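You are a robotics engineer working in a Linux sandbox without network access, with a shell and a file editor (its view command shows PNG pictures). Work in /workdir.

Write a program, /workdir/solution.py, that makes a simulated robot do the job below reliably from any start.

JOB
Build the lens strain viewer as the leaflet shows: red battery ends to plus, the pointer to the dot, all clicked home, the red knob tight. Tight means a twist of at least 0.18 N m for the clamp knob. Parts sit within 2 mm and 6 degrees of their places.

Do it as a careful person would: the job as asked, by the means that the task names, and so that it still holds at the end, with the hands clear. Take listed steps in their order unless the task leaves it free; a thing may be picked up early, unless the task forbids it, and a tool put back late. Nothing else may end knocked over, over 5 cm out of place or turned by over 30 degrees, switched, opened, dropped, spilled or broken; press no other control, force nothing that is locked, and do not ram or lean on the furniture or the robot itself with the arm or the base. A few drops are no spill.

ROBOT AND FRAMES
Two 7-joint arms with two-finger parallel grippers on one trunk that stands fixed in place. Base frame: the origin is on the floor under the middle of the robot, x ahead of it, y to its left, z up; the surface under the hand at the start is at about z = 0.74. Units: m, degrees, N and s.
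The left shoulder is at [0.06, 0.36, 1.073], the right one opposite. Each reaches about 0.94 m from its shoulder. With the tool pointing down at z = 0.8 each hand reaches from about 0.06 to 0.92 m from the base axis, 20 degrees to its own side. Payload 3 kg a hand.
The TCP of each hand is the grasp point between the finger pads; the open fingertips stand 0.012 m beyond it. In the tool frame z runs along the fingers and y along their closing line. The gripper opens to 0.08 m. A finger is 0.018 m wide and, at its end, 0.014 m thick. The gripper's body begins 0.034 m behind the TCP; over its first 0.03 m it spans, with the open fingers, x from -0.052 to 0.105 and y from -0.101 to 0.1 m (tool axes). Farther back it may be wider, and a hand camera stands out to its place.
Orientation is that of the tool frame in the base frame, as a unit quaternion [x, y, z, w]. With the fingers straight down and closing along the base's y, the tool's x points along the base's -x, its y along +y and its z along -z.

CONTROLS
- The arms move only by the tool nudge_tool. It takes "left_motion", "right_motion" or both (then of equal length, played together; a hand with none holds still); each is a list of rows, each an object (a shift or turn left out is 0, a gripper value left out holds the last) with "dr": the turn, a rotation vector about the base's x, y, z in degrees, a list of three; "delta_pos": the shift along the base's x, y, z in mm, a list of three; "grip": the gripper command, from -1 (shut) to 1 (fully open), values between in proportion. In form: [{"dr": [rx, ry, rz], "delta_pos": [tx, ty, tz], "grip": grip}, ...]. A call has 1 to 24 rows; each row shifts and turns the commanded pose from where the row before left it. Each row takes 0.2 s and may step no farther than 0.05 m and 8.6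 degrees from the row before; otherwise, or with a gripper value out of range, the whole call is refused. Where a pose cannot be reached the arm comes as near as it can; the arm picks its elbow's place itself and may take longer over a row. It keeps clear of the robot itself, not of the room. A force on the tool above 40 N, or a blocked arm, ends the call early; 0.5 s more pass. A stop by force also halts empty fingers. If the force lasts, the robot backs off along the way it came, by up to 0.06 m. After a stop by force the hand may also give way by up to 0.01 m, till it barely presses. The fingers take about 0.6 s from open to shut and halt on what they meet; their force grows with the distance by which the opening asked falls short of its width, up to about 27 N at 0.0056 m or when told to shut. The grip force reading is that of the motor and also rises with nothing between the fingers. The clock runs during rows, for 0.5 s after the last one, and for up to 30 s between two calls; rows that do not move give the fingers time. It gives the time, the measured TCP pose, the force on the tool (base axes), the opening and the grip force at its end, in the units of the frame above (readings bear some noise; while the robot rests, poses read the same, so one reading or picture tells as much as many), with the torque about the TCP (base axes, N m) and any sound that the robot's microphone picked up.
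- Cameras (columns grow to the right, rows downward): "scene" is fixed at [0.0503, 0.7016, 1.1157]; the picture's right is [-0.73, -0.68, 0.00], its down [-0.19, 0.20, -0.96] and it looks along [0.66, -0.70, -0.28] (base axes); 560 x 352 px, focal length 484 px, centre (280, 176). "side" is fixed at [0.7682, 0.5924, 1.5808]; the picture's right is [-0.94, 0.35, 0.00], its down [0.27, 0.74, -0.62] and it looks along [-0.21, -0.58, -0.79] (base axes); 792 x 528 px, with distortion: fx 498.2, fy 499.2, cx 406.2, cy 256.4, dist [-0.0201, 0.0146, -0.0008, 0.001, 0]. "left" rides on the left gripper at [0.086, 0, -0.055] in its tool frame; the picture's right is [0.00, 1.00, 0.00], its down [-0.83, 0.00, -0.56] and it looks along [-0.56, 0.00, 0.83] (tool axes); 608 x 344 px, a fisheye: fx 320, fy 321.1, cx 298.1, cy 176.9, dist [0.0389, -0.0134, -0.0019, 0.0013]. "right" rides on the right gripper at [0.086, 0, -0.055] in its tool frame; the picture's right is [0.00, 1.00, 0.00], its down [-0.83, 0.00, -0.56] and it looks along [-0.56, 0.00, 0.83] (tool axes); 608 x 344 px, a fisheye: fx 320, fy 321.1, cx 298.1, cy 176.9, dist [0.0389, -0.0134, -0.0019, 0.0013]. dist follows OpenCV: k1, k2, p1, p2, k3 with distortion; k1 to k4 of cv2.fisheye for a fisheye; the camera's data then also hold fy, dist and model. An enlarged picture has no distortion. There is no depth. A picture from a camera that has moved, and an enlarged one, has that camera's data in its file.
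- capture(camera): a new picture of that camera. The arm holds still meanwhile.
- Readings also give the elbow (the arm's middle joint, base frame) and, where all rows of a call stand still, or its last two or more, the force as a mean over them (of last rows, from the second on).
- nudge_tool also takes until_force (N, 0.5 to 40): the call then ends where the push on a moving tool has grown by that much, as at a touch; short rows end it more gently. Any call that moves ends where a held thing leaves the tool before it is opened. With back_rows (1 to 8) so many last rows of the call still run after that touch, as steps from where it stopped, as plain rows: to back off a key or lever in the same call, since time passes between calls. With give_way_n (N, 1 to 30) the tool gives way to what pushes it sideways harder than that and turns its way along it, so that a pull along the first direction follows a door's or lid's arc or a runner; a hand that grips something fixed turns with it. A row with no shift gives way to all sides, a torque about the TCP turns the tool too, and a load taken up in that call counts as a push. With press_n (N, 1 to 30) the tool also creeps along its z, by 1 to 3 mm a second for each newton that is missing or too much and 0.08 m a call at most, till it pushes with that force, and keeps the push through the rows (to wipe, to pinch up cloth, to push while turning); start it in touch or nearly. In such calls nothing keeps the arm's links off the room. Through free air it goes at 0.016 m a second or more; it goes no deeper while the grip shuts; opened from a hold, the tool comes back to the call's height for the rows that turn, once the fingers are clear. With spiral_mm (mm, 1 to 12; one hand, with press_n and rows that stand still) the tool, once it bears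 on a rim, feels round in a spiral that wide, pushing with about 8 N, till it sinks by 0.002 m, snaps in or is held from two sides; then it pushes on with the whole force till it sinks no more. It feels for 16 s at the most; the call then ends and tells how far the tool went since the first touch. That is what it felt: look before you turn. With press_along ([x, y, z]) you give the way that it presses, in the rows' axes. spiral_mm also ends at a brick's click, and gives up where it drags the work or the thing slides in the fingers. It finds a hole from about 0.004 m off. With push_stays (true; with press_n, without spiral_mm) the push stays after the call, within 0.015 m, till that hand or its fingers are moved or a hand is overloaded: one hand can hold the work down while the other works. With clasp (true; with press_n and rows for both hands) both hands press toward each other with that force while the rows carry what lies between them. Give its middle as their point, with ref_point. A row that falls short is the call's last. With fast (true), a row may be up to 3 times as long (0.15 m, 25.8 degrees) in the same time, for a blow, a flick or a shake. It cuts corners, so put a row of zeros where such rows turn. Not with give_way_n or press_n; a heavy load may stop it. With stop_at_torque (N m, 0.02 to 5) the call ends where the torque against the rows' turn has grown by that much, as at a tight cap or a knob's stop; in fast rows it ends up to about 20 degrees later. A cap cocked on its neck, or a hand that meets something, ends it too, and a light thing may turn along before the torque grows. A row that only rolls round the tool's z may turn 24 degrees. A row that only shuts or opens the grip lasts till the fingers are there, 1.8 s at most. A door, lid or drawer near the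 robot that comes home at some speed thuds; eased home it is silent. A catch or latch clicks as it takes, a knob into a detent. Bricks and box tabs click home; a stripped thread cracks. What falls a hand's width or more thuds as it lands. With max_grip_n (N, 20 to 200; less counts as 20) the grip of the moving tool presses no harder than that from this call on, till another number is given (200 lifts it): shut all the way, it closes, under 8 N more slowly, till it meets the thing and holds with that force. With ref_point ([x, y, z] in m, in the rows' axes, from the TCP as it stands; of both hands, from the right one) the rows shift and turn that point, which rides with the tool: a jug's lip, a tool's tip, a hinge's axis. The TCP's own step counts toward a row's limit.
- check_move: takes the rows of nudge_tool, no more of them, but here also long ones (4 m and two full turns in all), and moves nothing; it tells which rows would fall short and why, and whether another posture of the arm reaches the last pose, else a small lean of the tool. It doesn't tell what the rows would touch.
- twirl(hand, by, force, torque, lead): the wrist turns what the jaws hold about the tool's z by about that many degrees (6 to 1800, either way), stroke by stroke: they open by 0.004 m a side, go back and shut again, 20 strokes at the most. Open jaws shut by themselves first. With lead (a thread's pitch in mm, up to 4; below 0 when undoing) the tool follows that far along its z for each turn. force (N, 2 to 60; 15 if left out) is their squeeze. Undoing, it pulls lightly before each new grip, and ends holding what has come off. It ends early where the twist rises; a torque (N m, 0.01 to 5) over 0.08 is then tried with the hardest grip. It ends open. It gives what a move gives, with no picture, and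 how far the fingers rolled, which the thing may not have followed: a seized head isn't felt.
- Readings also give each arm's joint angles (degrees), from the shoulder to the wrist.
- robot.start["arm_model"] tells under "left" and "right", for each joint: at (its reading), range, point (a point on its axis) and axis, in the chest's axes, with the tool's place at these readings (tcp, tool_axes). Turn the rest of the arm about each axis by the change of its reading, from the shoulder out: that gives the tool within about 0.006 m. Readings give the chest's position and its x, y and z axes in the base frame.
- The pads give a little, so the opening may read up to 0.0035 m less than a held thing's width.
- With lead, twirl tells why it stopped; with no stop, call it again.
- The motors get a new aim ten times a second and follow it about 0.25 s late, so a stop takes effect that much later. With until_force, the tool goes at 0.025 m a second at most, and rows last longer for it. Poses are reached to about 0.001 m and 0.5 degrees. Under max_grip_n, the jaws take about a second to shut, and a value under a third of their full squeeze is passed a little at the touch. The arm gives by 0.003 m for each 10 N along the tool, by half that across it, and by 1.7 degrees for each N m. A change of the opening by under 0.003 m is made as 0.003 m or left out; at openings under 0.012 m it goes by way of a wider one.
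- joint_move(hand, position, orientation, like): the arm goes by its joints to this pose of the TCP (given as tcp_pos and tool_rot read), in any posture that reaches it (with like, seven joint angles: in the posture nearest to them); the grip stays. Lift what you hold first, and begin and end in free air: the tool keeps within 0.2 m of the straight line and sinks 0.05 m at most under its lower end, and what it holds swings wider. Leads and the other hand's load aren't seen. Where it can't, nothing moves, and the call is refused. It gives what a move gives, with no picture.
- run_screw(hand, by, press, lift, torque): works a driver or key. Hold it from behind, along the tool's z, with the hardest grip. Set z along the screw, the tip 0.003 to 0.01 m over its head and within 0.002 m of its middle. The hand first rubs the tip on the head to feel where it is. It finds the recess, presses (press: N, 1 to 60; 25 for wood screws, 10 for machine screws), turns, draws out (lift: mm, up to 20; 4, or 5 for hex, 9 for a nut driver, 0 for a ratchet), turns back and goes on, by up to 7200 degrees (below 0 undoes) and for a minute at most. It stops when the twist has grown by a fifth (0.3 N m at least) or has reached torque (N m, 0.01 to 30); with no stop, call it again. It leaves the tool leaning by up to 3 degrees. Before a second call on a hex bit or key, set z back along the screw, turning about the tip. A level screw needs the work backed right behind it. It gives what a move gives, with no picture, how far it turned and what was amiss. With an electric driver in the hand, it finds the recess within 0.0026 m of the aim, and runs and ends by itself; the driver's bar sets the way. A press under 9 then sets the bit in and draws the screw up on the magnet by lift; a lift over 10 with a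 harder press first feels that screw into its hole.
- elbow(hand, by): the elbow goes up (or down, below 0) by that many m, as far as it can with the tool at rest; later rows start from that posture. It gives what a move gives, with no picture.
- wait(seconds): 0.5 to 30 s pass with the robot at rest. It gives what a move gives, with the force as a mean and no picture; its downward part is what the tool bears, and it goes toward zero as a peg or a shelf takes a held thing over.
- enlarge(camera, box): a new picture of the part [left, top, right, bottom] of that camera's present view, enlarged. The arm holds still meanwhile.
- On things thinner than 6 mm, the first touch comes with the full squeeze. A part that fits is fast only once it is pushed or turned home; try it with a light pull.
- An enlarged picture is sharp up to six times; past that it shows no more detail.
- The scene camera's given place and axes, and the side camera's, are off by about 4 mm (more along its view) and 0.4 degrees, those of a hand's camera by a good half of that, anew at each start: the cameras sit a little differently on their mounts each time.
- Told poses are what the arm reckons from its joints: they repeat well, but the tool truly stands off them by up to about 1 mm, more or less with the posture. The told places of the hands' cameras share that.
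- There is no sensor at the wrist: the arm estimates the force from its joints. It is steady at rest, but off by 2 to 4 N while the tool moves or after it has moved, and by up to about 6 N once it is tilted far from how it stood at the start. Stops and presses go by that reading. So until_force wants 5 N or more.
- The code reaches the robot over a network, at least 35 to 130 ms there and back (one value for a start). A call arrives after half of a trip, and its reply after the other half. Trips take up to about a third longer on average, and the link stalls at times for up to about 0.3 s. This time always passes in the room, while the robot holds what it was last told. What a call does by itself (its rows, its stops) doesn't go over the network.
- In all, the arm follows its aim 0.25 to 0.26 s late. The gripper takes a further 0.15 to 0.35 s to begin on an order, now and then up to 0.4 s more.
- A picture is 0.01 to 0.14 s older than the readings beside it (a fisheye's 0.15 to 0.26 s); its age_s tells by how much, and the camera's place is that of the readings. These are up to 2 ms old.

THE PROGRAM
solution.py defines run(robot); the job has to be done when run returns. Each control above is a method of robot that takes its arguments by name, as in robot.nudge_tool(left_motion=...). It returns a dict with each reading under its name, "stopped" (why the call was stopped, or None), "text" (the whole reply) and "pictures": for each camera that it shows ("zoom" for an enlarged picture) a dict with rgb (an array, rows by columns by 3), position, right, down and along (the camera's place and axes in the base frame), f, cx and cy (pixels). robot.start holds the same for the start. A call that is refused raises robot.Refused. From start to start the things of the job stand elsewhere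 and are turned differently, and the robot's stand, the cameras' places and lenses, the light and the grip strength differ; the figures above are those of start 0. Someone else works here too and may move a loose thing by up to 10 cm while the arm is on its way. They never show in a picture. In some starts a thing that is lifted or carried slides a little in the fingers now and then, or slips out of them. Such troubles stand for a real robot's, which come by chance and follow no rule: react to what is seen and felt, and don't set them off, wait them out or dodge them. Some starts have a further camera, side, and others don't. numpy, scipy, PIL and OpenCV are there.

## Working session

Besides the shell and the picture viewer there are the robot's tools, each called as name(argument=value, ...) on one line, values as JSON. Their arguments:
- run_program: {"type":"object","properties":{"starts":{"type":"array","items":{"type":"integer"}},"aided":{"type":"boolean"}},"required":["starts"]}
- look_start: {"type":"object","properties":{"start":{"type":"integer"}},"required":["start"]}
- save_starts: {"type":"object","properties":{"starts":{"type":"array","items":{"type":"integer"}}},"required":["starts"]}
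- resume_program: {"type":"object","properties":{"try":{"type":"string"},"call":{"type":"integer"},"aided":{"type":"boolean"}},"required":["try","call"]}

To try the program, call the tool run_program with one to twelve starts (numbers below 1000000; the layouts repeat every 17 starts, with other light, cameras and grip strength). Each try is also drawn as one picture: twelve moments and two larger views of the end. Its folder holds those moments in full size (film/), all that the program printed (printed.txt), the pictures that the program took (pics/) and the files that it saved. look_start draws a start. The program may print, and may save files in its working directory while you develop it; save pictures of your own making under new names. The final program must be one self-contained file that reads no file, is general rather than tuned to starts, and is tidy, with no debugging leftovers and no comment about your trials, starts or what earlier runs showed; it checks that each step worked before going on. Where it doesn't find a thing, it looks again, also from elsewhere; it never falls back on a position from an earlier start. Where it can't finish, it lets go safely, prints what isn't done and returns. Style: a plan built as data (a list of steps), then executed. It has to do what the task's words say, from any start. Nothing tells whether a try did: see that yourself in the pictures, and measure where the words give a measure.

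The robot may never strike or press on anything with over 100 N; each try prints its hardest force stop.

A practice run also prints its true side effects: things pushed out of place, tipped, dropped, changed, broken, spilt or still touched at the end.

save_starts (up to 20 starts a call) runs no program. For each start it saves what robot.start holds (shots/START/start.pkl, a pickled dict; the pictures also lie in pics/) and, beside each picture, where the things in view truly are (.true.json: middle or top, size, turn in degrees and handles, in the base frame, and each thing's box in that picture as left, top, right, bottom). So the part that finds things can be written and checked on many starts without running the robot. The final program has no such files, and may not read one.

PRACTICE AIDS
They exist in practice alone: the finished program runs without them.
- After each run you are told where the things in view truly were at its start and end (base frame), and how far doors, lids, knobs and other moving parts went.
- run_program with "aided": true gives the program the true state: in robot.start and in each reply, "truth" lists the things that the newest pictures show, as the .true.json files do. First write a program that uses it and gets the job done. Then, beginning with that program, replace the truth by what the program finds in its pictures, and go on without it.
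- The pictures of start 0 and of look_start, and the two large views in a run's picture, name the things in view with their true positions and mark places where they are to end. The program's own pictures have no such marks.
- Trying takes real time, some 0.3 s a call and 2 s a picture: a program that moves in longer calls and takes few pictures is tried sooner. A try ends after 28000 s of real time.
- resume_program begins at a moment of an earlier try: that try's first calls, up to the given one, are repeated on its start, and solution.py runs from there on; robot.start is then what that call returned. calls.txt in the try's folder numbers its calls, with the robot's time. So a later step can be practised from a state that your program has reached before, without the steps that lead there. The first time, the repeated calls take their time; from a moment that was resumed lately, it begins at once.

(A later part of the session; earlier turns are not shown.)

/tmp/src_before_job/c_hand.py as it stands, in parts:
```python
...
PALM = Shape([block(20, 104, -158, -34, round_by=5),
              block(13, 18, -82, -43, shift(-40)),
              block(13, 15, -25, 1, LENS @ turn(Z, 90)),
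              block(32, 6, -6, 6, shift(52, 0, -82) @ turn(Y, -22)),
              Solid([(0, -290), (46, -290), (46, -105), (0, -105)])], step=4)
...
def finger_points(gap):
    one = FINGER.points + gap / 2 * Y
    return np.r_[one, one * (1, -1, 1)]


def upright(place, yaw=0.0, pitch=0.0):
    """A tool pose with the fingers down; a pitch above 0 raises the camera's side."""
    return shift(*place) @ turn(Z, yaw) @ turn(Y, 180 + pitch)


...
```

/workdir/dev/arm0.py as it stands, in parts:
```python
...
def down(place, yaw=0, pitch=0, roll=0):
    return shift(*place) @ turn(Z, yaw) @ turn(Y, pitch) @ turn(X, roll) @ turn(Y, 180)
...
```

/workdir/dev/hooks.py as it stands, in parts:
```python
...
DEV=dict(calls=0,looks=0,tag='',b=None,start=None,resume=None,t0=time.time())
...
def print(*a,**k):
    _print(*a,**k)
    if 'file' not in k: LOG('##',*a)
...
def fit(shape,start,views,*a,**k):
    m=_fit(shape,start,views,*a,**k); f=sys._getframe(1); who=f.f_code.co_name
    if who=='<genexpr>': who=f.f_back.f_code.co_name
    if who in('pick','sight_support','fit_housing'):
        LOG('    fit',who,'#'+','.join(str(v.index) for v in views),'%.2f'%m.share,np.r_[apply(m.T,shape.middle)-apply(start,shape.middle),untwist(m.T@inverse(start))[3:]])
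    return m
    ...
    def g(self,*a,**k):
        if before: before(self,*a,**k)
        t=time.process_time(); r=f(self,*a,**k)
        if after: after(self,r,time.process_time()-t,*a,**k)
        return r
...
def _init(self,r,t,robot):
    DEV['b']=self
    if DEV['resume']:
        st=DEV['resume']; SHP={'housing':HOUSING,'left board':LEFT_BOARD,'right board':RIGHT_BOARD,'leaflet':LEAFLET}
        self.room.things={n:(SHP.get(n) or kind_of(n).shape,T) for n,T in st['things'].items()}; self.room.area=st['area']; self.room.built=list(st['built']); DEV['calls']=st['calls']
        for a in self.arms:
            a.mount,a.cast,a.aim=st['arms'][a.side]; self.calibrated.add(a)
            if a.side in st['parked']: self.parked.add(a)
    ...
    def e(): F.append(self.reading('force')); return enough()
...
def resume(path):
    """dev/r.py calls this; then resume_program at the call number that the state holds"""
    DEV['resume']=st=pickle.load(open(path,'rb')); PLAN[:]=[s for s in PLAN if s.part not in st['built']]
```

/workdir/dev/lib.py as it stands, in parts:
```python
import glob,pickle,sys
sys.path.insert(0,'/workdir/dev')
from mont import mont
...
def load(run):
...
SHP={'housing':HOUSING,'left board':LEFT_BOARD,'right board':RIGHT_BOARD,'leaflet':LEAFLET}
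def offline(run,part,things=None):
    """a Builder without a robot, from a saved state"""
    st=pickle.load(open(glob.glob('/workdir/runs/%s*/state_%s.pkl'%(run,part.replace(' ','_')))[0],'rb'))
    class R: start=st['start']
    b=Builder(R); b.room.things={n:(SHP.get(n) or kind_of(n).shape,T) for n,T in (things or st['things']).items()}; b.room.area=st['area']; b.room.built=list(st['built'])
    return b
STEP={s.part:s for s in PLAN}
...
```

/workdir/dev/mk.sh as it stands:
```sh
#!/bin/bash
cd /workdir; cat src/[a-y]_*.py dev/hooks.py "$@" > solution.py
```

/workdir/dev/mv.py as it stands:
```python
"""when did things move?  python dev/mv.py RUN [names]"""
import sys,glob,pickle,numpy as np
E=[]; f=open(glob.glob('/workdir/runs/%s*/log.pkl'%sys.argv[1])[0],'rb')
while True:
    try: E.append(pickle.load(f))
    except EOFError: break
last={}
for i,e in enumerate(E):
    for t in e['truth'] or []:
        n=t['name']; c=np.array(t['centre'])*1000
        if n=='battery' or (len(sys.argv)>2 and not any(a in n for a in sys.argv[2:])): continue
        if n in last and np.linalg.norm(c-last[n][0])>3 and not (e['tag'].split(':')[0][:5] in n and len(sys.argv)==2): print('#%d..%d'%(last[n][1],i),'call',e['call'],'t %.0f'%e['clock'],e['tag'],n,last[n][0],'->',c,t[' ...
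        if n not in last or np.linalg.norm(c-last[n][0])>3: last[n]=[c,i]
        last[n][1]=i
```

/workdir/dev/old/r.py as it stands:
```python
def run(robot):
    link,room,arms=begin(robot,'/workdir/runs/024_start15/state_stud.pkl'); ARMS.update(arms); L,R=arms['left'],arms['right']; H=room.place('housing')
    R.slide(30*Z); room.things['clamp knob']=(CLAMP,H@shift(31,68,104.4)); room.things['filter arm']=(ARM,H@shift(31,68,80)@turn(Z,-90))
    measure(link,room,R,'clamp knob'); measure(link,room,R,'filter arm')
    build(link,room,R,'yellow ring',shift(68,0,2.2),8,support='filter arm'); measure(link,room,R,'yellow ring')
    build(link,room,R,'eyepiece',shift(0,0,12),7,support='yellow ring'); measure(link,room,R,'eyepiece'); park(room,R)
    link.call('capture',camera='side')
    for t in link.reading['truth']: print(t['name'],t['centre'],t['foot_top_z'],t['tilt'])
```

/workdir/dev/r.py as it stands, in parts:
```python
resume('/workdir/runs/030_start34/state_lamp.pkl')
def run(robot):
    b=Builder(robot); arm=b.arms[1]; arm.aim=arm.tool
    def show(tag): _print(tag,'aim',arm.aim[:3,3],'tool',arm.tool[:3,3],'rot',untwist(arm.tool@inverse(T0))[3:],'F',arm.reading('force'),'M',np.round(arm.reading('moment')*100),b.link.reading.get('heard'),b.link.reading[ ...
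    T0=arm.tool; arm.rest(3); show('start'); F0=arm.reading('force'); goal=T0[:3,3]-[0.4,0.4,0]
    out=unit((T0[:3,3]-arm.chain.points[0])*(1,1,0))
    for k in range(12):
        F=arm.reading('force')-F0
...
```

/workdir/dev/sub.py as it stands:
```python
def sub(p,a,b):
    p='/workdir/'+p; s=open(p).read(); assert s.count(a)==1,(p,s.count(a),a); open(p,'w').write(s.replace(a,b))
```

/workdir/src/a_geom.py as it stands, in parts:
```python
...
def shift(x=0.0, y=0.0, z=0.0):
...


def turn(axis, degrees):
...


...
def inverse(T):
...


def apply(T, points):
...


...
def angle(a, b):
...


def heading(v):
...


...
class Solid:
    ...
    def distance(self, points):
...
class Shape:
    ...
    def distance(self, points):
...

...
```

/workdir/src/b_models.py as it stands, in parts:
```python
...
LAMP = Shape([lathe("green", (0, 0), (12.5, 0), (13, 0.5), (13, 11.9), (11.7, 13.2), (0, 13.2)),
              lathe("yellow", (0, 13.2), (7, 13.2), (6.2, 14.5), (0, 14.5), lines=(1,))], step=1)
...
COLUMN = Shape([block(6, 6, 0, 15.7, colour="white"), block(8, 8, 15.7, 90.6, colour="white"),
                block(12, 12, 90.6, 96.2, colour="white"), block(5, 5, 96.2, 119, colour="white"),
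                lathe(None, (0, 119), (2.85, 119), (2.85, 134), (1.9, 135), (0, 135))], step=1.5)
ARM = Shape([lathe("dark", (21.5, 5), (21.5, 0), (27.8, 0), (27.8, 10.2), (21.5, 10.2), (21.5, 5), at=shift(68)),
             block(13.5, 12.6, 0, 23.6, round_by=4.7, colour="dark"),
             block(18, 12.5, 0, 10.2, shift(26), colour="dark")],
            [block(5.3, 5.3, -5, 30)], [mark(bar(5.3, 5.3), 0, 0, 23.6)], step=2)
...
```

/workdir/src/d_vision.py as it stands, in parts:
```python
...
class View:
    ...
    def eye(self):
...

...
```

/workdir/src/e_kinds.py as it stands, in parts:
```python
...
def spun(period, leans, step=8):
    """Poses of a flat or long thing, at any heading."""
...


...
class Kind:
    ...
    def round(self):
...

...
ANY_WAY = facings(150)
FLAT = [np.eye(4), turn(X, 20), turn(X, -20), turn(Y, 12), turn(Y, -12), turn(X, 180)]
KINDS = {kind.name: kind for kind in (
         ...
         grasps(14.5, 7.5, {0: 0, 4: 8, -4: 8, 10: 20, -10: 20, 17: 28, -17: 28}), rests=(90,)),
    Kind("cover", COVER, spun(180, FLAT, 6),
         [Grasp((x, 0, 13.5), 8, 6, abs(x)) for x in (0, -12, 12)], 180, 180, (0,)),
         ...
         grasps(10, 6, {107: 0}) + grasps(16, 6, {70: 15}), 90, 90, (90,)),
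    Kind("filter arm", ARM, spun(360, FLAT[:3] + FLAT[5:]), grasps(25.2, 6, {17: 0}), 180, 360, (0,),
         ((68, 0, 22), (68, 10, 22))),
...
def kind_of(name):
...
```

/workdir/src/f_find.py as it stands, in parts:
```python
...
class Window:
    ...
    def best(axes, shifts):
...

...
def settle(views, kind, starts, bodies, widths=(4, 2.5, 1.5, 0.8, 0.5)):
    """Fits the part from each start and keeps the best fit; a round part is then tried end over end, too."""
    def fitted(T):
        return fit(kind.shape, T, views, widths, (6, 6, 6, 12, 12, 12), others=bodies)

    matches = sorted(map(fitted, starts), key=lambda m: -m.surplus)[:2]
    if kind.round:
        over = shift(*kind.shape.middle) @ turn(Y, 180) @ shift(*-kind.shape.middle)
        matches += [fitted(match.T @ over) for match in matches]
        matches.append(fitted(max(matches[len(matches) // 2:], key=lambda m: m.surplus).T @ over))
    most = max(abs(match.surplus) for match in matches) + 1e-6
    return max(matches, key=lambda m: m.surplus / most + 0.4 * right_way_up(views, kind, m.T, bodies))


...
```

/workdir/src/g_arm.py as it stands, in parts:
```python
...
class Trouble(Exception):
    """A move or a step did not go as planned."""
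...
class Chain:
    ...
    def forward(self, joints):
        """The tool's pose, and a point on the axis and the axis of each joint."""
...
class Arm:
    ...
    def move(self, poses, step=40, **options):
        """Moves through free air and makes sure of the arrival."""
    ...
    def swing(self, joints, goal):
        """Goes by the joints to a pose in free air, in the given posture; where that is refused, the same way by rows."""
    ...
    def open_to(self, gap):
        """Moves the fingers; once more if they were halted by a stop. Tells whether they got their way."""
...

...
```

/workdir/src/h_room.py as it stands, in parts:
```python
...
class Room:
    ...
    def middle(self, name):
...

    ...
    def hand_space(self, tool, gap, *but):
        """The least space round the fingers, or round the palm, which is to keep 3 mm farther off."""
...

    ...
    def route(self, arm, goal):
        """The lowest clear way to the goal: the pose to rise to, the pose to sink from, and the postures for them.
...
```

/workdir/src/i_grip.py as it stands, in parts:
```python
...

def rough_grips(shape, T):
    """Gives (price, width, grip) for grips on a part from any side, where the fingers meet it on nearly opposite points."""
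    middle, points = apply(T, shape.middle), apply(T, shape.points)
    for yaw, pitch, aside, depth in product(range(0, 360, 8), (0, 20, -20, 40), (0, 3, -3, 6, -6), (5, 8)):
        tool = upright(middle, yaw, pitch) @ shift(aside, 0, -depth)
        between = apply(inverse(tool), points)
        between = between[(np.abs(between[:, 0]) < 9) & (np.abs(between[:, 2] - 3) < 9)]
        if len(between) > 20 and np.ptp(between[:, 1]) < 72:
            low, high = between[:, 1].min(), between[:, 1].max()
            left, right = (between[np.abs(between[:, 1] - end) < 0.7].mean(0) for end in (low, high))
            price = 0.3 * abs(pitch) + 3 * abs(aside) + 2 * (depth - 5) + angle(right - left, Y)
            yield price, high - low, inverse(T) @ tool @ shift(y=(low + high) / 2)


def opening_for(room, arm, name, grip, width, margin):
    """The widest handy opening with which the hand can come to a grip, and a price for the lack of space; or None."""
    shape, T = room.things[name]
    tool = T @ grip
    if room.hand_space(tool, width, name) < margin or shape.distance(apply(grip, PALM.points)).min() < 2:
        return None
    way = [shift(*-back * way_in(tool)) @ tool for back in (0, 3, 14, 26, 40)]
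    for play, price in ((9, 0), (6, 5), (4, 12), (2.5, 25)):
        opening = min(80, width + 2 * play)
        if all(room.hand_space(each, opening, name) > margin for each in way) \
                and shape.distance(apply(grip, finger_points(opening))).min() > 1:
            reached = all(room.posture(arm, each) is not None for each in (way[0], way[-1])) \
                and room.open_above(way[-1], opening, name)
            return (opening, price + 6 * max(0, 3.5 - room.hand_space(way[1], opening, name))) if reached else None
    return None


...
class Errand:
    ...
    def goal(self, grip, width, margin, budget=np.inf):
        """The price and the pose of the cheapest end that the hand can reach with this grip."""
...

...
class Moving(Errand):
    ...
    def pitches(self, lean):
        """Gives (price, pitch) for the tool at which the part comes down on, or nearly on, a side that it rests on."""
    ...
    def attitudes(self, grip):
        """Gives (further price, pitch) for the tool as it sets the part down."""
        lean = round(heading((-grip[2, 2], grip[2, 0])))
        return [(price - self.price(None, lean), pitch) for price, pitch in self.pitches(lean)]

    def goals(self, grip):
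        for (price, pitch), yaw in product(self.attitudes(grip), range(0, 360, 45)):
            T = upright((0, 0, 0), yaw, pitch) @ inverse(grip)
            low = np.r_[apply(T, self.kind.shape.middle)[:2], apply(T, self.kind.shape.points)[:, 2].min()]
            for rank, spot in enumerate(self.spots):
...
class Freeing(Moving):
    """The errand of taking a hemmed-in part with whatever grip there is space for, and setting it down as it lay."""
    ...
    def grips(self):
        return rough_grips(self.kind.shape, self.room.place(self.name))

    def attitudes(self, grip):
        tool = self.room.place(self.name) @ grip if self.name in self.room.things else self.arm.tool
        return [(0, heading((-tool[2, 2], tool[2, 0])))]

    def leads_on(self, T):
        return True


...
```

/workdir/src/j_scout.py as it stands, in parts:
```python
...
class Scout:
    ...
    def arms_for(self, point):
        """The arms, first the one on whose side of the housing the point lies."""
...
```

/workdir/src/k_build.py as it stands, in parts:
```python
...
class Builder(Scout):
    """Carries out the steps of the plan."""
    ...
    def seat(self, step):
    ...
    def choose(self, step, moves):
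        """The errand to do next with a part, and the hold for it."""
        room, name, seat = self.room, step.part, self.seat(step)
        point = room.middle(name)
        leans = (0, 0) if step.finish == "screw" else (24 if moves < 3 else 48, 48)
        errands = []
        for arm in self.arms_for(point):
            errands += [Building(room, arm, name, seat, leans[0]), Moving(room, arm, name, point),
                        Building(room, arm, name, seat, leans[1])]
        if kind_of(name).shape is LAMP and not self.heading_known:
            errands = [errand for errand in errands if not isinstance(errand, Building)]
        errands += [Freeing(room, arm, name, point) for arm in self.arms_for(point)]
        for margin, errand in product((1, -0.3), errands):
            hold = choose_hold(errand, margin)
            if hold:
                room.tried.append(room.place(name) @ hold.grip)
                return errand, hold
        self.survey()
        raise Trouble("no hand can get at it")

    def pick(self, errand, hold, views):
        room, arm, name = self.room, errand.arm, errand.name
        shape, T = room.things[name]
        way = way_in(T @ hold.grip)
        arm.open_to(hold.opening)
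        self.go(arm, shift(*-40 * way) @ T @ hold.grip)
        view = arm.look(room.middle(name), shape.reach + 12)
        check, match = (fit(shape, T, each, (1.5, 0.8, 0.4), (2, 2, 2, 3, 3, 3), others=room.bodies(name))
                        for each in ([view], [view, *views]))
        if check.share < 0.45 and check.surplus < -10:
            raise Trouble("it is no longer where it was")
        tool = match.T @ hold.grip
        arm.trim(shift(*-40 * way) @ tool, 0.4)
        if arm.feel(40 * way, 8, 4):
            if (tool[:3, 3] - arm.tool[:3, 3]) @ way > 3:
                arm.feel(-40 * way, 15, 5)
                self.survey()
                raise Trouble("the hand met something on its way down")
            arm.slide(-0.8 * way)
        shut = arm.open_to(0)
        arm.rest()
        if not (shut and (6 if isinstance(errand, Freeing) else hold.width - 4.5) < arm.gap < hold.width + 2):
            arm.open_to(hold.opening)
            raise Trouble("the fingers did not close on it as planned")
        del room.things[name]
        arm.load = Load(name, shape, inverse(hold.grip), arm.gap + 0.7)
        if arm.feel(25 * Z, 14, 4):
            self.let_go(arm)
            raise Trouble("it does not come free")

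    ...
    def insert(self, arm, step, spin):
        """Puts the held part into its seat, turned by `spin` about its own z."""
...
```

```bash
cd /workdir && python - <<'E'
import sys; sys.path.insert(0,'dev')
from sub import sub
sub('src/f_find.py','''    """Fits the part from each start and keeps the best fit; a round part is then tried end over end, too."""
    def fitted(T):
        return fit(kind.shape, T, views, widths, (6, 6, 6, 12, 12, 12), others=bodies)

    matches = sorted(map(fitted, starts), key=lambda m: -m.surplus)[:2]
    if kind.round:
        over = shift(*kind.shape.middle) @ turn(Y, 180) @ shift(*-kind.shape.middle)
        matches += [fitted(match.T @ over) for match in matches]
        matches.append(fitted(max(matches[len(matches) // 2:], key=lambda m: m.surplus).T @ over))
''','''    """Fits the part from each start, and from the best fits turned over, which look much the same; gives the best."""
    def fitted(T):
        return fit(kind.shape, T, views, widths, (6, 6, 6, 12, 12, 12), others=bodies)

    waist = kind.shape.middle[2] if kind.round else kind.shape.solids[0].profile[:, 1].mean()
    over = shift(z=2 * waist) @ turn(X, 180)
    matches = sorted(map(fitted, starts), key=lambda m: -m.surplus)[:2]
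    turned = [fitted(match.T @ over) for match in matches]
    matches += [*turned, fitted(max(turned, key=lambda m: m.surplus).T @ over)]
''')
sub('src/e_kinds.py','''FLAT = [np.eye(4), turn(X, 20), turn(X, -20), turn(Y, 12), turn(Y, -12), turn(X, 180)]''',
'''FLAT = [np.eye(4), turn(X, 20), turn(X, -20)]
FALLEN = [turn(Y, 10) @ turn(X, 180), turn(Y, -11) @ turn(X, 90), turn(Y, -11) @ turn(X, -90)]''')
sub('src/e_kinds.py','spun(180, FLAT, 6)','spun(180, FLAT + [turn(Y, 12), turn(Y, -12)], 6)')
sub('src/e_kinds.py','spun(360, FLAT[:3] + FLAT[5:])','spun(360, FLAT + FALLEN)')
E
cd dev; python - <<'E'
from lib import *
for T in FALLEN:
    p=apply(T,ARM.points); print(p[p[:,0]<30,2].min(),p[p[:,0]>50,2].min())
E
python ti.py "filter arm" 037 036 | cut -c1-120;  python ti.py "cover" 037 | cut -c1-120; python ti.py column 037
```

```text
-25.585713369608396 -26.668234790002057
-14.03962002026649 -14.818129921232007
-14.039620020266492 -14.818129921232005
37_start103 88,89 0.84 paint 0.00 0s (array([-0.6, -0.1, -1.2]), 0, 0)
37_start105 95,96 0.86 paint 0.00 0s (array([-0.4,  0.1, -1.1]), 0, 0)
37_start107 85,86 0.80 paint 0.00 0s (array([-0.2,  0.4, -0.7]), 1, 0)
37_start110 84,85 0.84 paint 0.00 0s (array([ 0.8, -0.7, -0.9]), 1, 0)
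37_start112 96,97 0.86 paint 0.00 0s (array([ 0.6,  0.8, -0.6]), 0, 0)
37_start112 102,103,104 0.78 paint 0.00 1s (array([ 0.9,  1. , -0.2]), 170, 170)
37_start112 107,108,109 0.72 paint 0.00 1s (array([-0.2,  0.7,  0.1]), 170, 170)
37_start112 112,113 0.78 paint 0.00 1s (array([-0.2,  0.9, -0.1]), 170, 170)
37_start112 116,117 0.77 paint 0.00 1s (array([-0.2,  0.2, -0. ]), 170, 170)
37_start112 120,121 0.79 paint 0.00 2s (array([-0.2,  0.6, -0.4]), 170, 170)
37_start112 124,125 0.79 paint 0.00 2s (array([ 0.6, -0.2, -0.3]), 170, 170)
37_start112 128,129 0.80 paint 0.00 2s (array([ 0.3, -0.2, -0.3]), 170, 170)
37_start112 132,133,134 0.75 paint 0.00 2s (array([-0. , -0.1,  0.2]), 170, 170)
37_start112 137,138 0.79 paint 0.00 1s (array([ 0.6, -0.2,  0.1]), 170, 170)
37_start112 141,142 0.78 paint 0.00 1s (array([ 0.2, -0.1, -0.2]), 170, 170)
37_start112 147,148 0.77 paint 0.00 2s (array([ 0.8,  0.3, -0. ]), 170, 170)
37_start112 154,155,156 0.73 paint 0.00 2s (array([1. , 0. , 0.2]), 170, 170)
37_start112 159,160,161,162 0.79 paint 0.00 1s (array([-0. ,  0.9, -0. ]), 170, 170)
37_start112 172,173 0.78 paint 0.00 1s (array([ 0.4,  0.5, -0. ]), 178, 178)
37_start112 176,177 0.76 paint 0.00 1s (array([-0.3,  0.3, -0.2]), 170, 170)
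37_start112 180,181,182 0.73 paint 0.00 1s (array([-0.2,  0.3, -0. ]), 170, 170)
37_start112 185,186 0.80 paint 0.00 1s (array([ 0. , -0.1, -0.2]), 170, 170)
37_start112 189,190 0.78 paint 0.00 1s (array([-0.2,  0.5,  0.1]), 170, 170)
37_start112 193,194,195 0.74 paint 0.00 1s (array([-0. ,  0.6, -0.1]), 170, 170)
37_start112 198,199 0.75 paint 0.00 1s (array([-0.2,  0.6, -0.3]), 170, 170)
37_start112 202,203 0.80 paint 0.00 1s (array([0.1, 0.3, 0.1]), 170, 170)
37_start112 206,207 0.78 paint 0.00 1s (array([0.4, 0.2, 0. ]), 170, 170)
37_start112 210,211,212 0.74 paint 0.00 1s (array([ 0.6,  0.2, -0.4]), 170, 170)
37_start112 215,216 0.77 paint 0.00 1s (array([ 0.2,  0.2, -0.1]), 170, 170)
37_start112 219,220 0.78 paint 0.00 1s (array([ 0. ,  0.5, -0.2]), 170, 170)
37_start112 223,224 0.74 paint 0.00 1s (array([ 0.2,  0.9, -0. ]), 170, 170)
37_start112 227,228 0.76 paint 0.00 1s (array([ 0.6,  0.3, -0. ]), 170, 170)
37_start112 231,232 0.80 paint 0.00 1s (array([ 0.3,  0.9, -0.2]), 170, 170)
37_start115 82,83 0.83 paint 0.00 0s (array([ 0. ,  0.2, -0.3]), 1, 0)
036_start86 113,114 0.87 paint 0.00 1s (array([-0.3,  0.3, -1.2]), 0, 0)
036_start90 111,112 0.86 paint 0.00 0s (array([-0.1,  0.2, -0.9]), 0, 0)
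036_start90 117,118 0.82 paint 0.00 0s (array([ 0.3,  0.2, -0.5]), 0, 0)
036_start95 80,81 0.90 paint 0.00 0s (array([-0.3,  0.5, -0.9]), 0, 0)
036_start98 141,142 0.77 paint 0.00 2s (array([-0.4,  1.4, -0.7]), 1, 0)
37_start103 34,35 0.78 paint 0.00 1s (array([-0.8, -0.4, -0.7]), 23, 22)
37_start105 38,39 0.87 paint 0.00 1s (array([ 0. , -0.4, -0.8]), 1, 0)
37_start107 34,35 0.87 paint 0.00 1s (array([-0.5,  0.6, -0.7]), 0, 0)
37_start110 34,35 0.83 paint 0.00 1s (array([ 1. , -0.5, -1.1]), 0, 0)
37_start112 30,31 0.85 paint 0.00 1s (array([ 0. ,  0.4, -0.8]), 0, 0)
37_start112 38,39 0.86 paint 0.00 1s (array([ 0.1,  1.1, -0.7]), 0, 0)
37_start115 40,41 0.82 paint 0.00 1s (array([ 0. , -0.3, -0.2]), 1, 0)
37_start103 81,82 0.91 paint 0.00 1s (array([-0.8, -0. , -0.6]), 0, 0)
37_start105 88,89 0.91 paint 0.00 1s (array([-0.5,  0.2, -0.4]), 0, 0)
37_start107 78,79 0.87 paint 0.00 1s (array([-0.6,  0.5, -0.3]), 0, 0)
37_start110 77,78 0.82 paint 0.00 1s (array([ 0.4, -0.8, -0.2]), 0, 0)
37_start112 89,90 0.92 paint 0.00 0s (array([ 0.2, -0. , -0.2]), 0, 0)
37_start115 75,76 0.90 paint 0.00 0s (array([ 0.6, -0.6,  0.1]), 0, 0)
```

```bash
cd /workdir && python - <<'E'
import sys; sys.path.insert(0,'dev')
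from sub import sub
sub('src/i_grip.py','''def rough_grips(shape, T):
    """Gives (price, width, grip) for grips on a part from any side, where the fingers meet it on nearly opposite points."""
    middle, points = apply(T, shape.middle), apply(T, shape.points)
    for yaw, pitch, aside, depth in product(range(0, 360, 8), (0, 20, -20, 40), (0, 3, -3, 6, -6), (5, 8)):
        tool = upright(middle, yaw, pitch) @ shift(aside, 0, -depth)
        between = apply(inverse(tool), points)
        between = between[(np.abs(between[:, 0]) < 9) & (np.abs(between[:, 2] - 3) < 9)]
        if len(between) > 20 and np.ptp(between[:, 1]) < 72:
            low, high = between[:, 1].min(), between[:, 1].max()
            left, right = (between[np.abs(between[:, 1] - end) < 0.7].mean(0) for end in (low, high))
            price = 0.3 * abs(pitch) + 3 * abs(aside) + 2 * (depth - 5) + angle(right - left, Y)
            yield price, high - low, inverse(T) @ tool @ shift(y=(low + high) / 2)
''','''def rough_grips(shape, T, pitches):
    """Gives (price, width, grip) for grips on a part from any side, where the fingers meet it on nearly opposite points."""
    points, length = apply(T, shape.points), np.ptp(shape.points[:, 0])
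    places = apply(T, shape.middle + np.outer((0, -0.36, 0.36) if length > 80 else [0], length * X))
    for place, yaw, pitch, aside, depth in product(places, range(0, 360, 8), pitches, (0, 3, -3, 6, -6), (5, 8)):
        tool = upright(place, yaw, pitch) @ shift(aside, 0, -depth)
        between = apply(inverse(tool), points)
        between = between[(np.abs(between[:, 0]) < 9) & (np.abs(between[:, 2] - 3) < 9)]
        if len(between) > 20 and np.ptp(between[:, 1]) < 72:
            low, high = between[:, 1].min(), between[:, 1].max()
            left, right = (between[np.abs(between[:, 1] - end) < 0.7] for end in (low, high))
            price = angle(right.mean(0) - left.mean(0), Y) + 40 / min(len(left), len(right))
            yield price + 0.3 * abs(pitch) + 3 * abs(aside) + 2 * (depth - 5), high - low, \\
                inverse(T) @ tool @ shift(y=(low + high) / 2)
''')
sub('src/i_grip.py','''        """Gives (further price, pitch) for the tool as it sets the part down."""
        lean = round(heading((-grip[2, 2], grip[2, 0])))
        return [(price - self.price(None, lean), pitch) for price, pitch in self.pitches(lean)]

    def goals(self, grip):
        for (price, pitch), yaw in product(self.attitudes(grip), range(0, 360, 45)):
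            T = upright((0, 0, 0), yaw, pitch) @ inverse(grip)
''','''        """Gives (further price, attitude) for the tool as it sets the part down, at whatever heading."""
        lean = round(heading((-grip[2, 2], grip[2, 0])))
        return [(price - self.price(None, lean), turn(Y, 180 + pitch)) for price, pitch in self.pitches(lean)]

    def goals(self, grip):
        for (price, attitude), yaw in product(self.attitudes(grip), range(0, 360, 45)):
            T = turn(Z, yaw) @ attitude @ inverse(grip)
''')
sub('src/i_grip.py','''        return rough_grips(self.kind.shape, self.room.place(self.name))

    def attitudes(self, grip):
        tool = self.room.place(self.name) @ grip if self.name in self.room.things else self.arm.tool
        return [(0, heading((-tool[2, 2], tool[2, 0])))]

    def leads_on(self, T):
        return True
''','''        return rough_grips(self.kind.shape, self.room.place(self.name), (0, 20, -20, 40))

    def attitudes(self, grip):
        tool = self.room.place(self.name) @ grip if self.name in self.room.things else self.arm.tool
        return [(0, turn(Y, 180 + heading((-tool[2, 2], tool[2, 0]))))]

    def leads_on(self, T):
        return True


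class Tipping(Moving):
    """The errand of turning a flat part that fell on its back or side so far over that it settles the right way up."""
    ATTITUDES = np.array([turn(Y, 180 + pitch) @ turn(X, roll) for pitch in range(-72, 73, 6) for roll in (0, -30, 30)])
    UPS = ATTITUDES[:, 2, :3].T
    HAND_LOWS = (np.r_[PALM.points, finger_points(45)] @ UPS).min(0)

    def prices(self, grip):
        """A price for each attitude by the part's tilt, endless where it might fall back or the hand would touch first."""
        lows = (apply(inverse(grip), self.kind.shape.points) @ self.UPS).min(0)
        tilts = np.degrees(np.arccos(np.clip(grip[2, :3] @ self.UPS, -1, 1)))
        return np.where((lows < self.HAND_LOWS - 6) & (tilts < 78), 1.5 * tilts, np.inf)

    def grips(self):
        for price, width, grip in rough_grips(self.kind.shape, self.room.place(self.name), (0, -20, 25, 38, 48)):
            yield price + self.prices(grip).min(), width, grip

    def attitudes(self, grip):
        prices = self.prices(grip)
        return [(prices[k] - prices.min(), self.ATTITUDES[k]) for k in np.argsort(prices)[:3]]

    def leads_on(self, T):
        return True
''')
sub('src/k_build.py','''        errands += [Freeing(room, arm, name, point) for arm in self.arms_for(point)]
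''','''        if kind_of(name).rests == (0,) and room.place(name)[2, 2] < 0.7:
            errands += [Tipping(room, arm, name, point) for arm in self.arms_for(point)]
        errands += [Freeing(room, arm, name, point) for arm in self.arms_for(point)]
''')
sub('src/k_build.py','(6 if isinstance(errand, Freeing) else hold.width - 4.5)','(6 if isinstance(errand, (Freeing, Tipping)) else hold.width - 4.5)')
E
cd dev; cat > t.py <<'E'
from lib import *
import time
V=load('037_start112'); b=offline('037_start112','filter arm',V[105].things)
def rest(shape,R,at):
    T=R@shift(*-shape.middle); return shift(at[0],at[1],740-apply(T,shape.points)[:,2].min())@T
cases=[('filter arm',turn(Z,a)@F,at) for F in FALLEN[:2] for a,at in ((-97,(654,-17)),(30,(720,270)),(160,(400,40)))]
cases+=[('cover',turn(Z,a)@turn(X,t),at) for t in (180,155) for a,at in ((-97,(654,-17)),(30,(720,270)))]
cases+=[('column',turn(Z,a)@turn(Y,88),at) for a,at in ((-97,(654,-17)),(30,(720,270)),(160,(400,40)),(0,(700,-20)))]
for name,R,at in cases:
    b.room.things={n:(SHP.get(n) or kind_of(n).shape,T) for n,T in V[105].things.items() if n!='filter arm'}; b.room.tried=[]
    b.room.things[name]=(kind_of(name).shape,rest(kind_of(name).shape,R,at)); b.survey=lambda:None
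    t0=time.time()
    try: e,h=b.choose(STEP[name],0)
    except Trouble as t: print(name,at,t,'%.0fs'%(time.time()-t0)); continue
    tool=b.room.place(name)@h.grip; g=h.goal@h.grip
    print(name,round(angle(R[:3,2],Z)),at,type(e).__name__,e.arm.side,'%.0fs price %.0f width %.1f'%(time.time()-t0,h.price,h.width),'at',h.grip[:3,3].round(),'close',h.grip[:3,1].round(2),'pitch %.0f>%.0f roll %.0f'%(heading((-tool[2,2],tool[2,0])),heading((-g[2,2],g[2,0])),np.degrees(np.arcsin(g[2,1]))),'tilt %.0f'%angle(h.goal[:3,2],Z),g[:3,3].round())
E
python t.py
```

```text
filter arm 170 (654, -17) Freeing left 8s price 43 width 48.7 at [ 6. -3.  6.] close [ 0.72 -0.68 -0.13] pitch 20>20 roll -0 tilt 170 [686. 271. 759.]
filter arm 170 (720, 270) Tipping left 2s price 128 width 25.7 at [-2. -0.  8.] close [-0.03  1.    0.01] pitch 38>-66 roll -0 tilt 66 [666. 224. 833.]
filter arm 170 (400, 40) Tipping left 2s price 156 width 39.4 at [38.  4.  5.] close [-0.14 -0.99  0.02] pitch -20>74 roll 9 tilt 76 [711. 271. 797.]
filter arm 90 (654, -17) Tipping left 1s price 73 width 63.3 at [17.  8. 12.] close [-0.97  0.19 -0.16] pitch -20>54 roll 0 tilt 18 [700. 253. 768.]
filter arm 90 (720, 270) Tipping left 1s price 81 width 63.3 at [18.  9.  9.] close [ 0.96 -0.19  0.21] pitch 25>-36 roll -0 tilt 31 [695. 272. 771.]
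filter arm 90 (400, 40) Tipping left 1s price 72 width 62.8 at [16.  4. 18.] close [ 0.98 -0.19  0.1 ] pitch 38>-36 roll 0 tilt 17 [695. 265. 769.]
cover 180 (654, -17) Freeing left 15s price 95 width 68.2 at [43.  4. -1.] close [-0.57  0.82  0.  ] pitch 20>20 roll 0 tilt 180 [677. 280. 758.]
cover 180 (720, 270) Tipping left 1s price 149 width 56.7 at [-41.  -0.   1.] close [-0.03  1.    0.  ] pitch 38>-69 roll -12 tilt 73 [706. 286. 838.]
cover 155 (654, -17) Freeing left 6s price 73 width 64.8 at [39.  3.  2.] close [-0.68  0.66  0.31] pitch 20>20 roll -0 tilt 155 [680. 270. 757.]
cover 155 (720, 270) Tipping left 1s price 169 width 51.0 at [46.  3.  2.] close [ 0.1  -0.9  -0.42] pitch 25>-74 roll -9 tilt 75 [712. 286. 844.]
column 88 (654, -17) Freeing left 2s price 51 width 66.7 at [-8.  3. 60.] close [-0.03 -0.52 -0.86] pitch -0>-0 roll 0 tilt 88 [727. 268. 759.]
column 88 (720, 270) Moving left 0s price 3 width 10.0 at [ -6.   0. 107.] close [0. 1. 0.] pitch -2>-0 roll 0 tilt 90 [747. 241. 758.]
column 88 (400, 40) Moving left 0s price 1 width 10.0 at [ -6.   0. 107.] close [-0. -1.  0.] pitch 2>-0 roll 0 tilt 90 [691. 297. 758.]
column (700, -20) no hand can get at it 4s
```

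```bash
cd /workdir && python - <<'E'
import sys; sys.path.insert(0,'dev')
from sub import sub
sub('src/i_grip.py','''        if all(room.hand_space(each, opening, name) > margin for each in way) \\
                and shape.distance(apply(grip, finger_points(opening))).min() > 1:
''','''        if all(room.hand_space(each, opening, name) > margin
               and shape.distance(apply(inverse(T) @ each, finger_points(opening))).min() > 1 for each in way):
''')
sub('src/k_build.py','''        leans = (0, 0) if step.finish == "screw" else (24 if moves < 3 else 48, 48)
''','''        leans = (0, 0) if step.finish == "screw" else (24 if moves < 3 and kind.shape is not COLUMN else 48, 48)
''')
sub('src/k_build.py','''        room, name, seat = self.room, step.part, self.seat(step)
        point = room.middle(name)
''','''        room, name, seat = self.room, step.part, self.seat(step)
        kind, point = kind_of(name), room.middle(name)
''')
sub('src/k_build.py','if kind_of(name).shape is LAMP and not','if kind.shape is LAMP and not')
sub('src/k_build.py','if kind_of(name).rests == (0,) and','if kind.rests == (0,) and')
E
cd dev; python t.py; cat >> hooks.py <<'E'
def resume_at(run,part,view,calls):
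    """as resume, with the things of a logged view"""
    resume('/workdir/runs/%s/state_%s.pkl'%(run,part)); st=DEV['resume']; f=open('/workdir/runs/%s/log.pkl'%run,'rb')
    for _ in range(view+1): e=pickle.load(f)
    st['things']=e['things']; st['calls']=calls
    st['arms']={s:(m,c,None if s==e['side'] else a) for s,(m,c,a) in st['arms'].items()}
E
python - <<'E'
import sys; sys.path.insert(0,'/workdir/dev')
from sub import sub
sub('dev/hooks.py',"a.mount,a.cast,a.aim=st['arms'][a.side];","a.mount,a.cast,a.aim=st['arms'][a.side]; a.aim=a.tool if a.aim is None else a.aim;")
E
echo "resume_at('037_start112','filter_arm',102,560)" > r.py; cd ..; dev/mk.sh dev/r.py; sed -n '557,562p' runs/037_start112/calls.txt
```

```text
filter arm 170 (654, -17) Freeing left 7s price 43 width 48.7 at [ 6. -3.  6.] close [ 0.72 -0.68 -0.13] pitch 20>20 roll -0 tilt 170 [686. 271. 759.]
filter arm 170 (720, 270) Tipping left 2s price 128 width 25.7 at [-2. -0.  8.] close [-0.03  1.    0.01] pitch 38>-66 roll -0 tilt 66 [666. 224. 833.]
filter arm 170 (400, 40) Tipping left 2s price 156 width 39.4 at [38.  4.  5.] close [-0.14 -0.99  0.02] pitch -20>74 roll 9 tilt 76 [711. 271. 797.]
filter arm 90 (654, -17) Tipping left 2s price 92 width 49.3 at [74.  6.  9.] close [-0.9   0.18  0.39] pitch -0>72 roll -0 tilt 29 [692. 284. 788.]
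filter arm 90 (720, 270) Tipping left 2s price 88 width 37.4 at [-0.  8. 13.] close [ 0.71 -0.14  0.69] pitch 25>-46 roll 22 tilt 27 [688. 246. 786.]
filter arm 90 (400, 40) Tipping left 3s price 93 width 71.1 at [62.  9.  4.] close [-0.93  0.18 -0.31] pitch -20>48 roll 0 tilt 28 [696. 268. 762.]
cover 180 (654, -17) Freeing left 17s price 95 width 68.2 at [43.  4. -1.] close [-0.57  0.82  0.  ] pitch 20>20 roll 0 tilt 180 [677. 280. 758.]
cover 180 (720, 270) Tipping left 1s price 149 width 56.7 at [-41.  -0.   1.] close [-0.03  1.    0.  ] pitch 38>-69 roll -12 tilt 73 [706. 286. 838.]
cover 155 (654, -17) Freeing left 10s price 86 width 63.2 at [37. 11.  3.] close [-0.78  0.57  0.27] pitch 20>20 roll -0 tilt 155 [681. 273. 759.]
cover 155 (720, 270) Tipping left 1s price 169 width 51.0 at [46.  3.  2.] close [ 0.1  -0.9  -0.42] pitch 25>-74 roll -9 tilt 75 [712. 286. 844.]
column 88 (654, -17) Freeing left 2s price 51 width 66.7 at [-8.  3. 60.] close [-0.03 -0.52 -0.86] pitch -0>-0 roll 0 tilt 88 [727. 268. 759.]
column 88 (720, 270) Building left 0s price 72 width 16.0 at [-6.  0. 75.] close [0. 1. 0.] pitch 40>-48 roll -0 tilt 0 [560. -21. 837.]
column 88 (400, 40) Building left 0s price 49 width 10.0 at [ -4.   0. 111.] close [0. 1. 0.] pitch 46>-42 roll -0 tilt 0 [560. -23. 873.]
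column (700, -20) no hand can get at it 5s
557 821.7 s nudge_tool
558 823.0 s nudge_tool
559 824.6 s joint_move
560 826.5 s nudge_tool
561 827.8 s joint_move
562 828.6 s nudge_tool
```

```bash
cd /workdir && python - <<'E'
import sys; sys.path.insert(0,'dev')
from sub import sub
sub('src/i_grip.py','1.5 * tilts, np.inf)','np.maximum(0.2 * tilts, 2 * tilts - 112), np.inf)')
E
cd dev; python t.py | head -10; cd ..; dev/mk.sh dev/r.py
```

```text
filter arm 170 (654, -17) Freeing left 7s price 43 width 48.7 at [ 6. -3.  6.] close [ 0.72 -0.68 -0.13] pitch 20>20 roll -0 tilt 170 [686. 271. 759.]
filter arm 170 (720, 270) Tipping left 1s price 49 width 25.7 at [-2. -0.  8.] close [-0.03  1.    0.01] pitch 38>-66 roll -0 tilt 66 [666. 224. 833.]
filter arm 170 (400, 40) Tipping left 2s price 82 width 39.4 at [38.  4.  5.] close [-0.14 -0.99  0.02] pitch -20>74 roll 9 tilt 76 [711. 271. 797.]
filter arm 90 (654, -17) Tipping left 2s price 55 width 49.3 at [74.  6.  9.] close [-0.9   0.18  0.39] pitch -0>72 roll -0 tilt 29 [692. 284. 788.]
filter arm 90 (720, 270) Tipping left 1s price 19 width 10.5 at [42.  5.  5.] close [-0.03  0.01 -1.  ] pitch -0>-14 roll -29 tilt 61 [725. 275. 776.]
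filter arm 90 (400, 40) Tipping left 1s price 19 width 10.8 at [43.  5.  5.] close [-0.07  0.01  1.  ] pitch -0>21 roll 28 tilt 60 [714. 263. 778.]
cover 180 (654, -17) Freeing left 15s price 95 width 68.2 at [43.  4. -1.] close [-0.57  0.82  0.  ] pitch 20>20 roll 0 tilt 180 [677. 280. 758.]
cover 180 (720, 270) Tipping left 2s price 73 width 56.7 at [-41.  -0.   1.] close [-0.03  1.    0.  ] pitch 38>-69 roll -12 tilt 73 [706. 286. 838.]
cover 155 (654, -17) Freeing left 10s price 86 width 63.2 at [37. 11.  3.] close [-0.78  0.57  0.27] pitch 20>20 roll -0 tilt 155 [681. 273. 759.]
cover 155 (720, 270) Tipping left 2s price 95 width 51.0 at [46.  3.  2.] close [ 0.1  -0.9  -0.42] pitch 25>-74 roll -9 tilt 75 [712. 286. 844.]
```

resume_program(try="037_start112", call=560, aided=true)

```text
start 112: the program ran to its end; ended at 1368 s after 249 calls; force stops 0; side effects: none; picture: runs/038_start112/film.png
truly, at the start (base frame, m): diffuser cup middle [0.358, -0.37, 0.76], turned 88.0 degrees; teal filter ring middle [0.38, -0.442, 0.758], turned 70.0 degrees; filter arm middle [0.561, 0.255, 0.771], turned -92.0 degrees; yellow filter ring middle [0.621, -0.404, 0.761], turned 4.0 degrees; eyepiece middle [0.521, -0.413, 0.766], turned -16.0 degrees; battery middle [0.378, 0.18, 0.759], turned 43.0 degrees; battery middle [0.461, 0.093, 0.759], turned 147.0 degrees; battery cover middle [0.472, 0.266, 0.761], turned -92.0 degrees; lamp module middle [0.487, -0.199, 0.753], turned 31.0 degrees; square column middle [0.553, 0.134, 0.821], turned -92.0 degrees; clamp knob middle [0.405, -0.242, 0.75], turned 4.0 degrees; dimmer knob middle [0.485, -0.504, 0.76], turned 60.0 degrees; right strain viewer parts board middle [0.503, -0.381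, 0.75], turned -91.0 degrees; left strain viewer parts board middle [0.485, 0.216, 0.755], turned -92.0 degrees; strain viewer leaflet middle [0.813, -0.085, 0.873], turned -75.0 degrees; viewer housing middle [0.529, -0.095, 0.764], turned -90.0 degrees
truly, at the end (base frame, m): diffuser cup middle [0.554, -0.093, 0.792], turned 135.0 degrees; teal filter ring middle [0.554, -0.094, 0.804], turned 72.0 degrees; filter arm middle [0.552, -0.066, 0.87], turned -87.0 degrees; yellow filter ring middle [0.554, -0.092, 0.87], turned 7.0 degrees; eyepiece middle [0.554, -0.092, 0.886], turned -12.0 degrees; battery middle [0.487, -0.125, 0.766], turned -87.0 degrees; battery middle [0.484, -0.068, 0.766], turned -87.0 degrees; battery cover middle [0.486, -0.097, 0.783], turned -87.0 degrees; lamp module middle [0.554, -0.093, 0.79], turned 93.0 degrees; square column middle [0.55, -0.025, 0.829], turned -87.0 degrees; clamp knob middle [0.55, -0.025, 0.89], turned -47.0 degrees; dimmer knob middle [0.559, -0.159, 0.786], turned -87.0 degrees
filter arm: built in
clamp knob: built in
yellow ring: built in
eyepiece: built in
```

```bash
cd /workdir; cut -c1-170 runs/038_start112/log.txt | head -60; python dev/mv.py 038 "viewer housing" | cut -c1-150
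```

```text
[560 826] ===== filter arm real 710
[569 842]   inspect filter arm #0,1,2 5s at [655. -16. 747.] tilt 170 yaw -97 | err [0.9 0.9 0. ] true tilt 170 yaw -97
[569 842]   choose Freeing left 10s price 52 play 18 tilt 20>20 goal [681. 268. 767.] tilt 170
[575 868]     fit pick #3 0.79 [-0.2 -0.3 -0.6 -0.4 -0.1  0.1]
[575 868]     fit pick #3,0,1,2 0.76 [ 0. -0. -0. -0. -0.  0.]
[579 875]   picked gap 27.4/48.1
[585 891]     fit sight_load #4 0.21 [-0.1 -0.1 -0.5  0.3  0.5 -0.1]
[598 910]   inspect filter arm None 2s MISSING
[607 922]   spot filter arm [20, 48, 75] #7.. 2s at [721. 236. 747.] tilt 170 yaw -44 | err [-0.   0.8  0.3] true tilt 170 yaw -44
[618 945]   inspect filter arm #10,11 2s at [721. 236. 747.] tilt 170 yaw -44 | err [-0.1  0.6  0.3] true tilt 170 yaw -44
[618 945]   choose Tipping left 1s price 35 play 18 tilt 48>64 goal [694. 290. 820.] tilt 60
[624 955]     fit pick #12 0.82 [ 0.4 -0.2  0.   0.3 -0.4 -0.2]
[624 955]     fit pick #12,10,11 0.75 [ 0.1  0.   0.1  0.4 -0.6 -0.2]
[632 966]   picked gap 26.0/25.3
[638 975]     fit sight_load #13 0.80 [ 0.2 -0.3  0.2 -0.5 -0.4  0. ]
[653 997]   inspect filter arm None 2s MISSING
[662 1009]   spot filter arm [20, 48, 75] #16.. 3s at [729. 284. 752.] tilt 0 yaw -72 | err [-0.3  0.7  0.1] true tilt 0 yaw -72
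[668 1019]   inspect filter arm #19,20 1s at [729. 284. 752.] tilt 0 yaw -72 | err [-0.3  0.7 -0.1] true tilt 0 yaw -72
[668 1019]   choose Building left 0s price 3 play 18 tilt 0>0 goal [560. -27. 858.] tilt 0
[673 1023]     fit pick #21 0.86 [ 0.2 -0.5 -0.5 -0.1 -0.4 -0.2]
[673 1023]     fit pick #21,19,20 0.88 [ 0.  -0.  -0.1  0.  -0.1 -0. ]
[682 1034]   picked gap 24.4/25.2
[686 1039]     fit fit_housing #22 0.76 [-6.   0.4  0.  -0.   0.   3.3]
[689 1043]     fit sight_load #23 0.82 [-0.3 -0.8 -0.5 -0.2 -0.1 -0.4]
[690 1043]     fit sight_support #24 0.90 [-0.1 -0.1 -0.  -0.   0.   0.1]
[692 1051]   lower True height 0.2 off [-0.  -0.1] [0.4 1.6 4.3]
[692 1051]   push True steps -1 moved [0. 0. 0.] max [0.4 1.6 4.3]
[696 1055]     fit sits #25 0.78 [ 0.2 -0.8 -2.   1.7  0.1  0.2]
[696 1055]   confirmed at [552. -66. 870.] tilt 0 yaw -86 | err [0.4 0.4 0.7] true tilt 2 yaw -86
[696 1055] ## filter arm: built in
[696 1055] ===== clamp knob real 991
[705 1067]   inspect clamp knob #26,27 1s at [ 404. -243.  750.] tilt 23 yaw 89 | err [-0.5 -0.6 -0.4] true tilt 23 yaw 4
[705 1067]   choose Building right 0s price 14 play 18 tilt 23>0 goal [550. -25. 882.] tilt 0
[710 1075]     fit pick #28 1.00 [ 0.3 -0.4  0.4  0.2  0.1 -0. ]
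[710 1075]     fit pick #28,26,27 0.99 [ 0.1 -0.1  0.   0.1  0.1 -0. ]
[714 1082]   picked gap 26.8/28.0
[718 1086]     fit fit_housing #29 0.98 [-0.4 -0.6 -0.   0.   0.  -0.2]
[721 1090]     fit sight_load #30 0.98 [-0.  -0.2  0.   0.  -0.1  0. ]
[722 1090]     fit sight_support #31 0.82 [ 0.3  0.3 -0.  -0.  -0.  -0. ]
[729 1099]   lower True height 5.5 off [ 0.4 -0.2] [-0.4 -3.1  0.3]
[730 1162]     ! twirl ['fingers rolled: 900.0', 'strokes: 7'] [550.5 -25.2 903.2] [0.15, -0.03, 0.12]
[731 1227]     ! twirl ['fingers rolled: 900.0', 'strokes: 7'] [550.5 -25.1 900.5] [0.16, 0.02, 0.04]
[732 1273]     ! twirl ['fingers rolled: 355.0', 'strokes: 6', 'stopped: the twist at the wrist rose to the torque asked for'] [550.3 -25.3 899.6] [0.16, 0.1, -0.04]
[734 1275]     fit sits #32 0.99 [ 0.1 -0.6 -0.6 -0.   0.1 -0. ]
[734 1275]   confirmed at [550. -25. 889.] tilt 0 yaw 3 | err [-0.1 -0.  -0.5] true tilt 0 yaw -47
[734 1275] ## clamp knob: built in
[734 1275] ===== yellow ring real 1360
[740 1282]   inspect yellow ring #33,34 1s at [ 621. -404.  761.] tilt 1 yaw 0 | err [ 0.1 -0.4 -0.2] true tilt 0 yaw 4
[740 1282]   choose Building right 0s price 1 play 18 tilt 1>0 goal [554. -93. 860.] tilt 0
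[744 1287]     fit pick #35 1.00 [ 0.5  0.3 -0.5  0.9  0.4 -0. ]
[744 1287]     fit pick #35,33,34 0.96 [ 0.1  0.  -0.1  0.3  0.2 -0. ]
[749 1296]   picked gap 50.7/52.0
[753 1300]     fit fit_housing #36 0.99 [ 0.2 -0.  -0.  -0.  -0.  -0.1]
[756 1304]     fit sight_load #37 1.00 [ 0.  -0.2  0.   0.1  0.2 -0. ]
[757 1304]     fit sight_support #38 0.71 [ 0.2 -0.1 -0.   0.  -0.   0.1]
[764 1313]   lower True height -0.1 off [-0.   0.3] [-2.4 -0.7  0.5]
[764 1313]   push True steps -1 moved [0. 0. 0.] max [-2.4 -0.7  0.5]
[768 1317]     fit sits #39 1.00 [-0.1  0.5 -0.6 -0.1  0.3  0. ]
[768 1317]   confirmed at [554. -93. 869.] tilt 0 yaw -86 | err [ 0.2 -1.  -0.7] true tilt 0 yaw 7
[768 1317] ## yellow ring: built in
#3..4 call 585 t 891 filter arm:sight_load viewer housing [528. -95. 764.] -> [523. -94. 764.] -87.0
```

```bash
cd /workdir && cat > dev/drop.py <<'E'
# stress test: lets some parts fall on their way to the seat
_approach=Builder.approach; DROPPED=set()
def _dropping(self,arm,step,spin):
    if 'rng' not in DEV: DEV['rng']=np.random.default_rng(int(abs(DEV['start']['pictures']['left']['rgb'].astype(int).sum()))%100000)
    rng=DEV['rng']
    if step.part not in DROPPED:
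        DROPPED.add(step.part)
        if rng.random()<(0.75 if step.part in('cover','column','filter arm') else 0.2):
            first,last,ends=self.room.route(arm,shift(z=step.entry+60)@self.seat(step)@spin@inverse(arm.load.T))
            arm.move([first],25); j=ends[0]+rng.uniform(0.1,1)*(ends[1]-ends[0]); T=arm.chain.forward(j)[0]; arm.swing(j,T)
            arm.open_to(arm.gap+8); arm.rest(3); arm.open_to(0); raise Trouble('DROP TEST at %s'%T[:3,3].round())
    return _approach(self,arm,step,spin)
Builder.approach=_dropping
E
dev/mk.sh dev/drop.py
```

```text
(no output)
```

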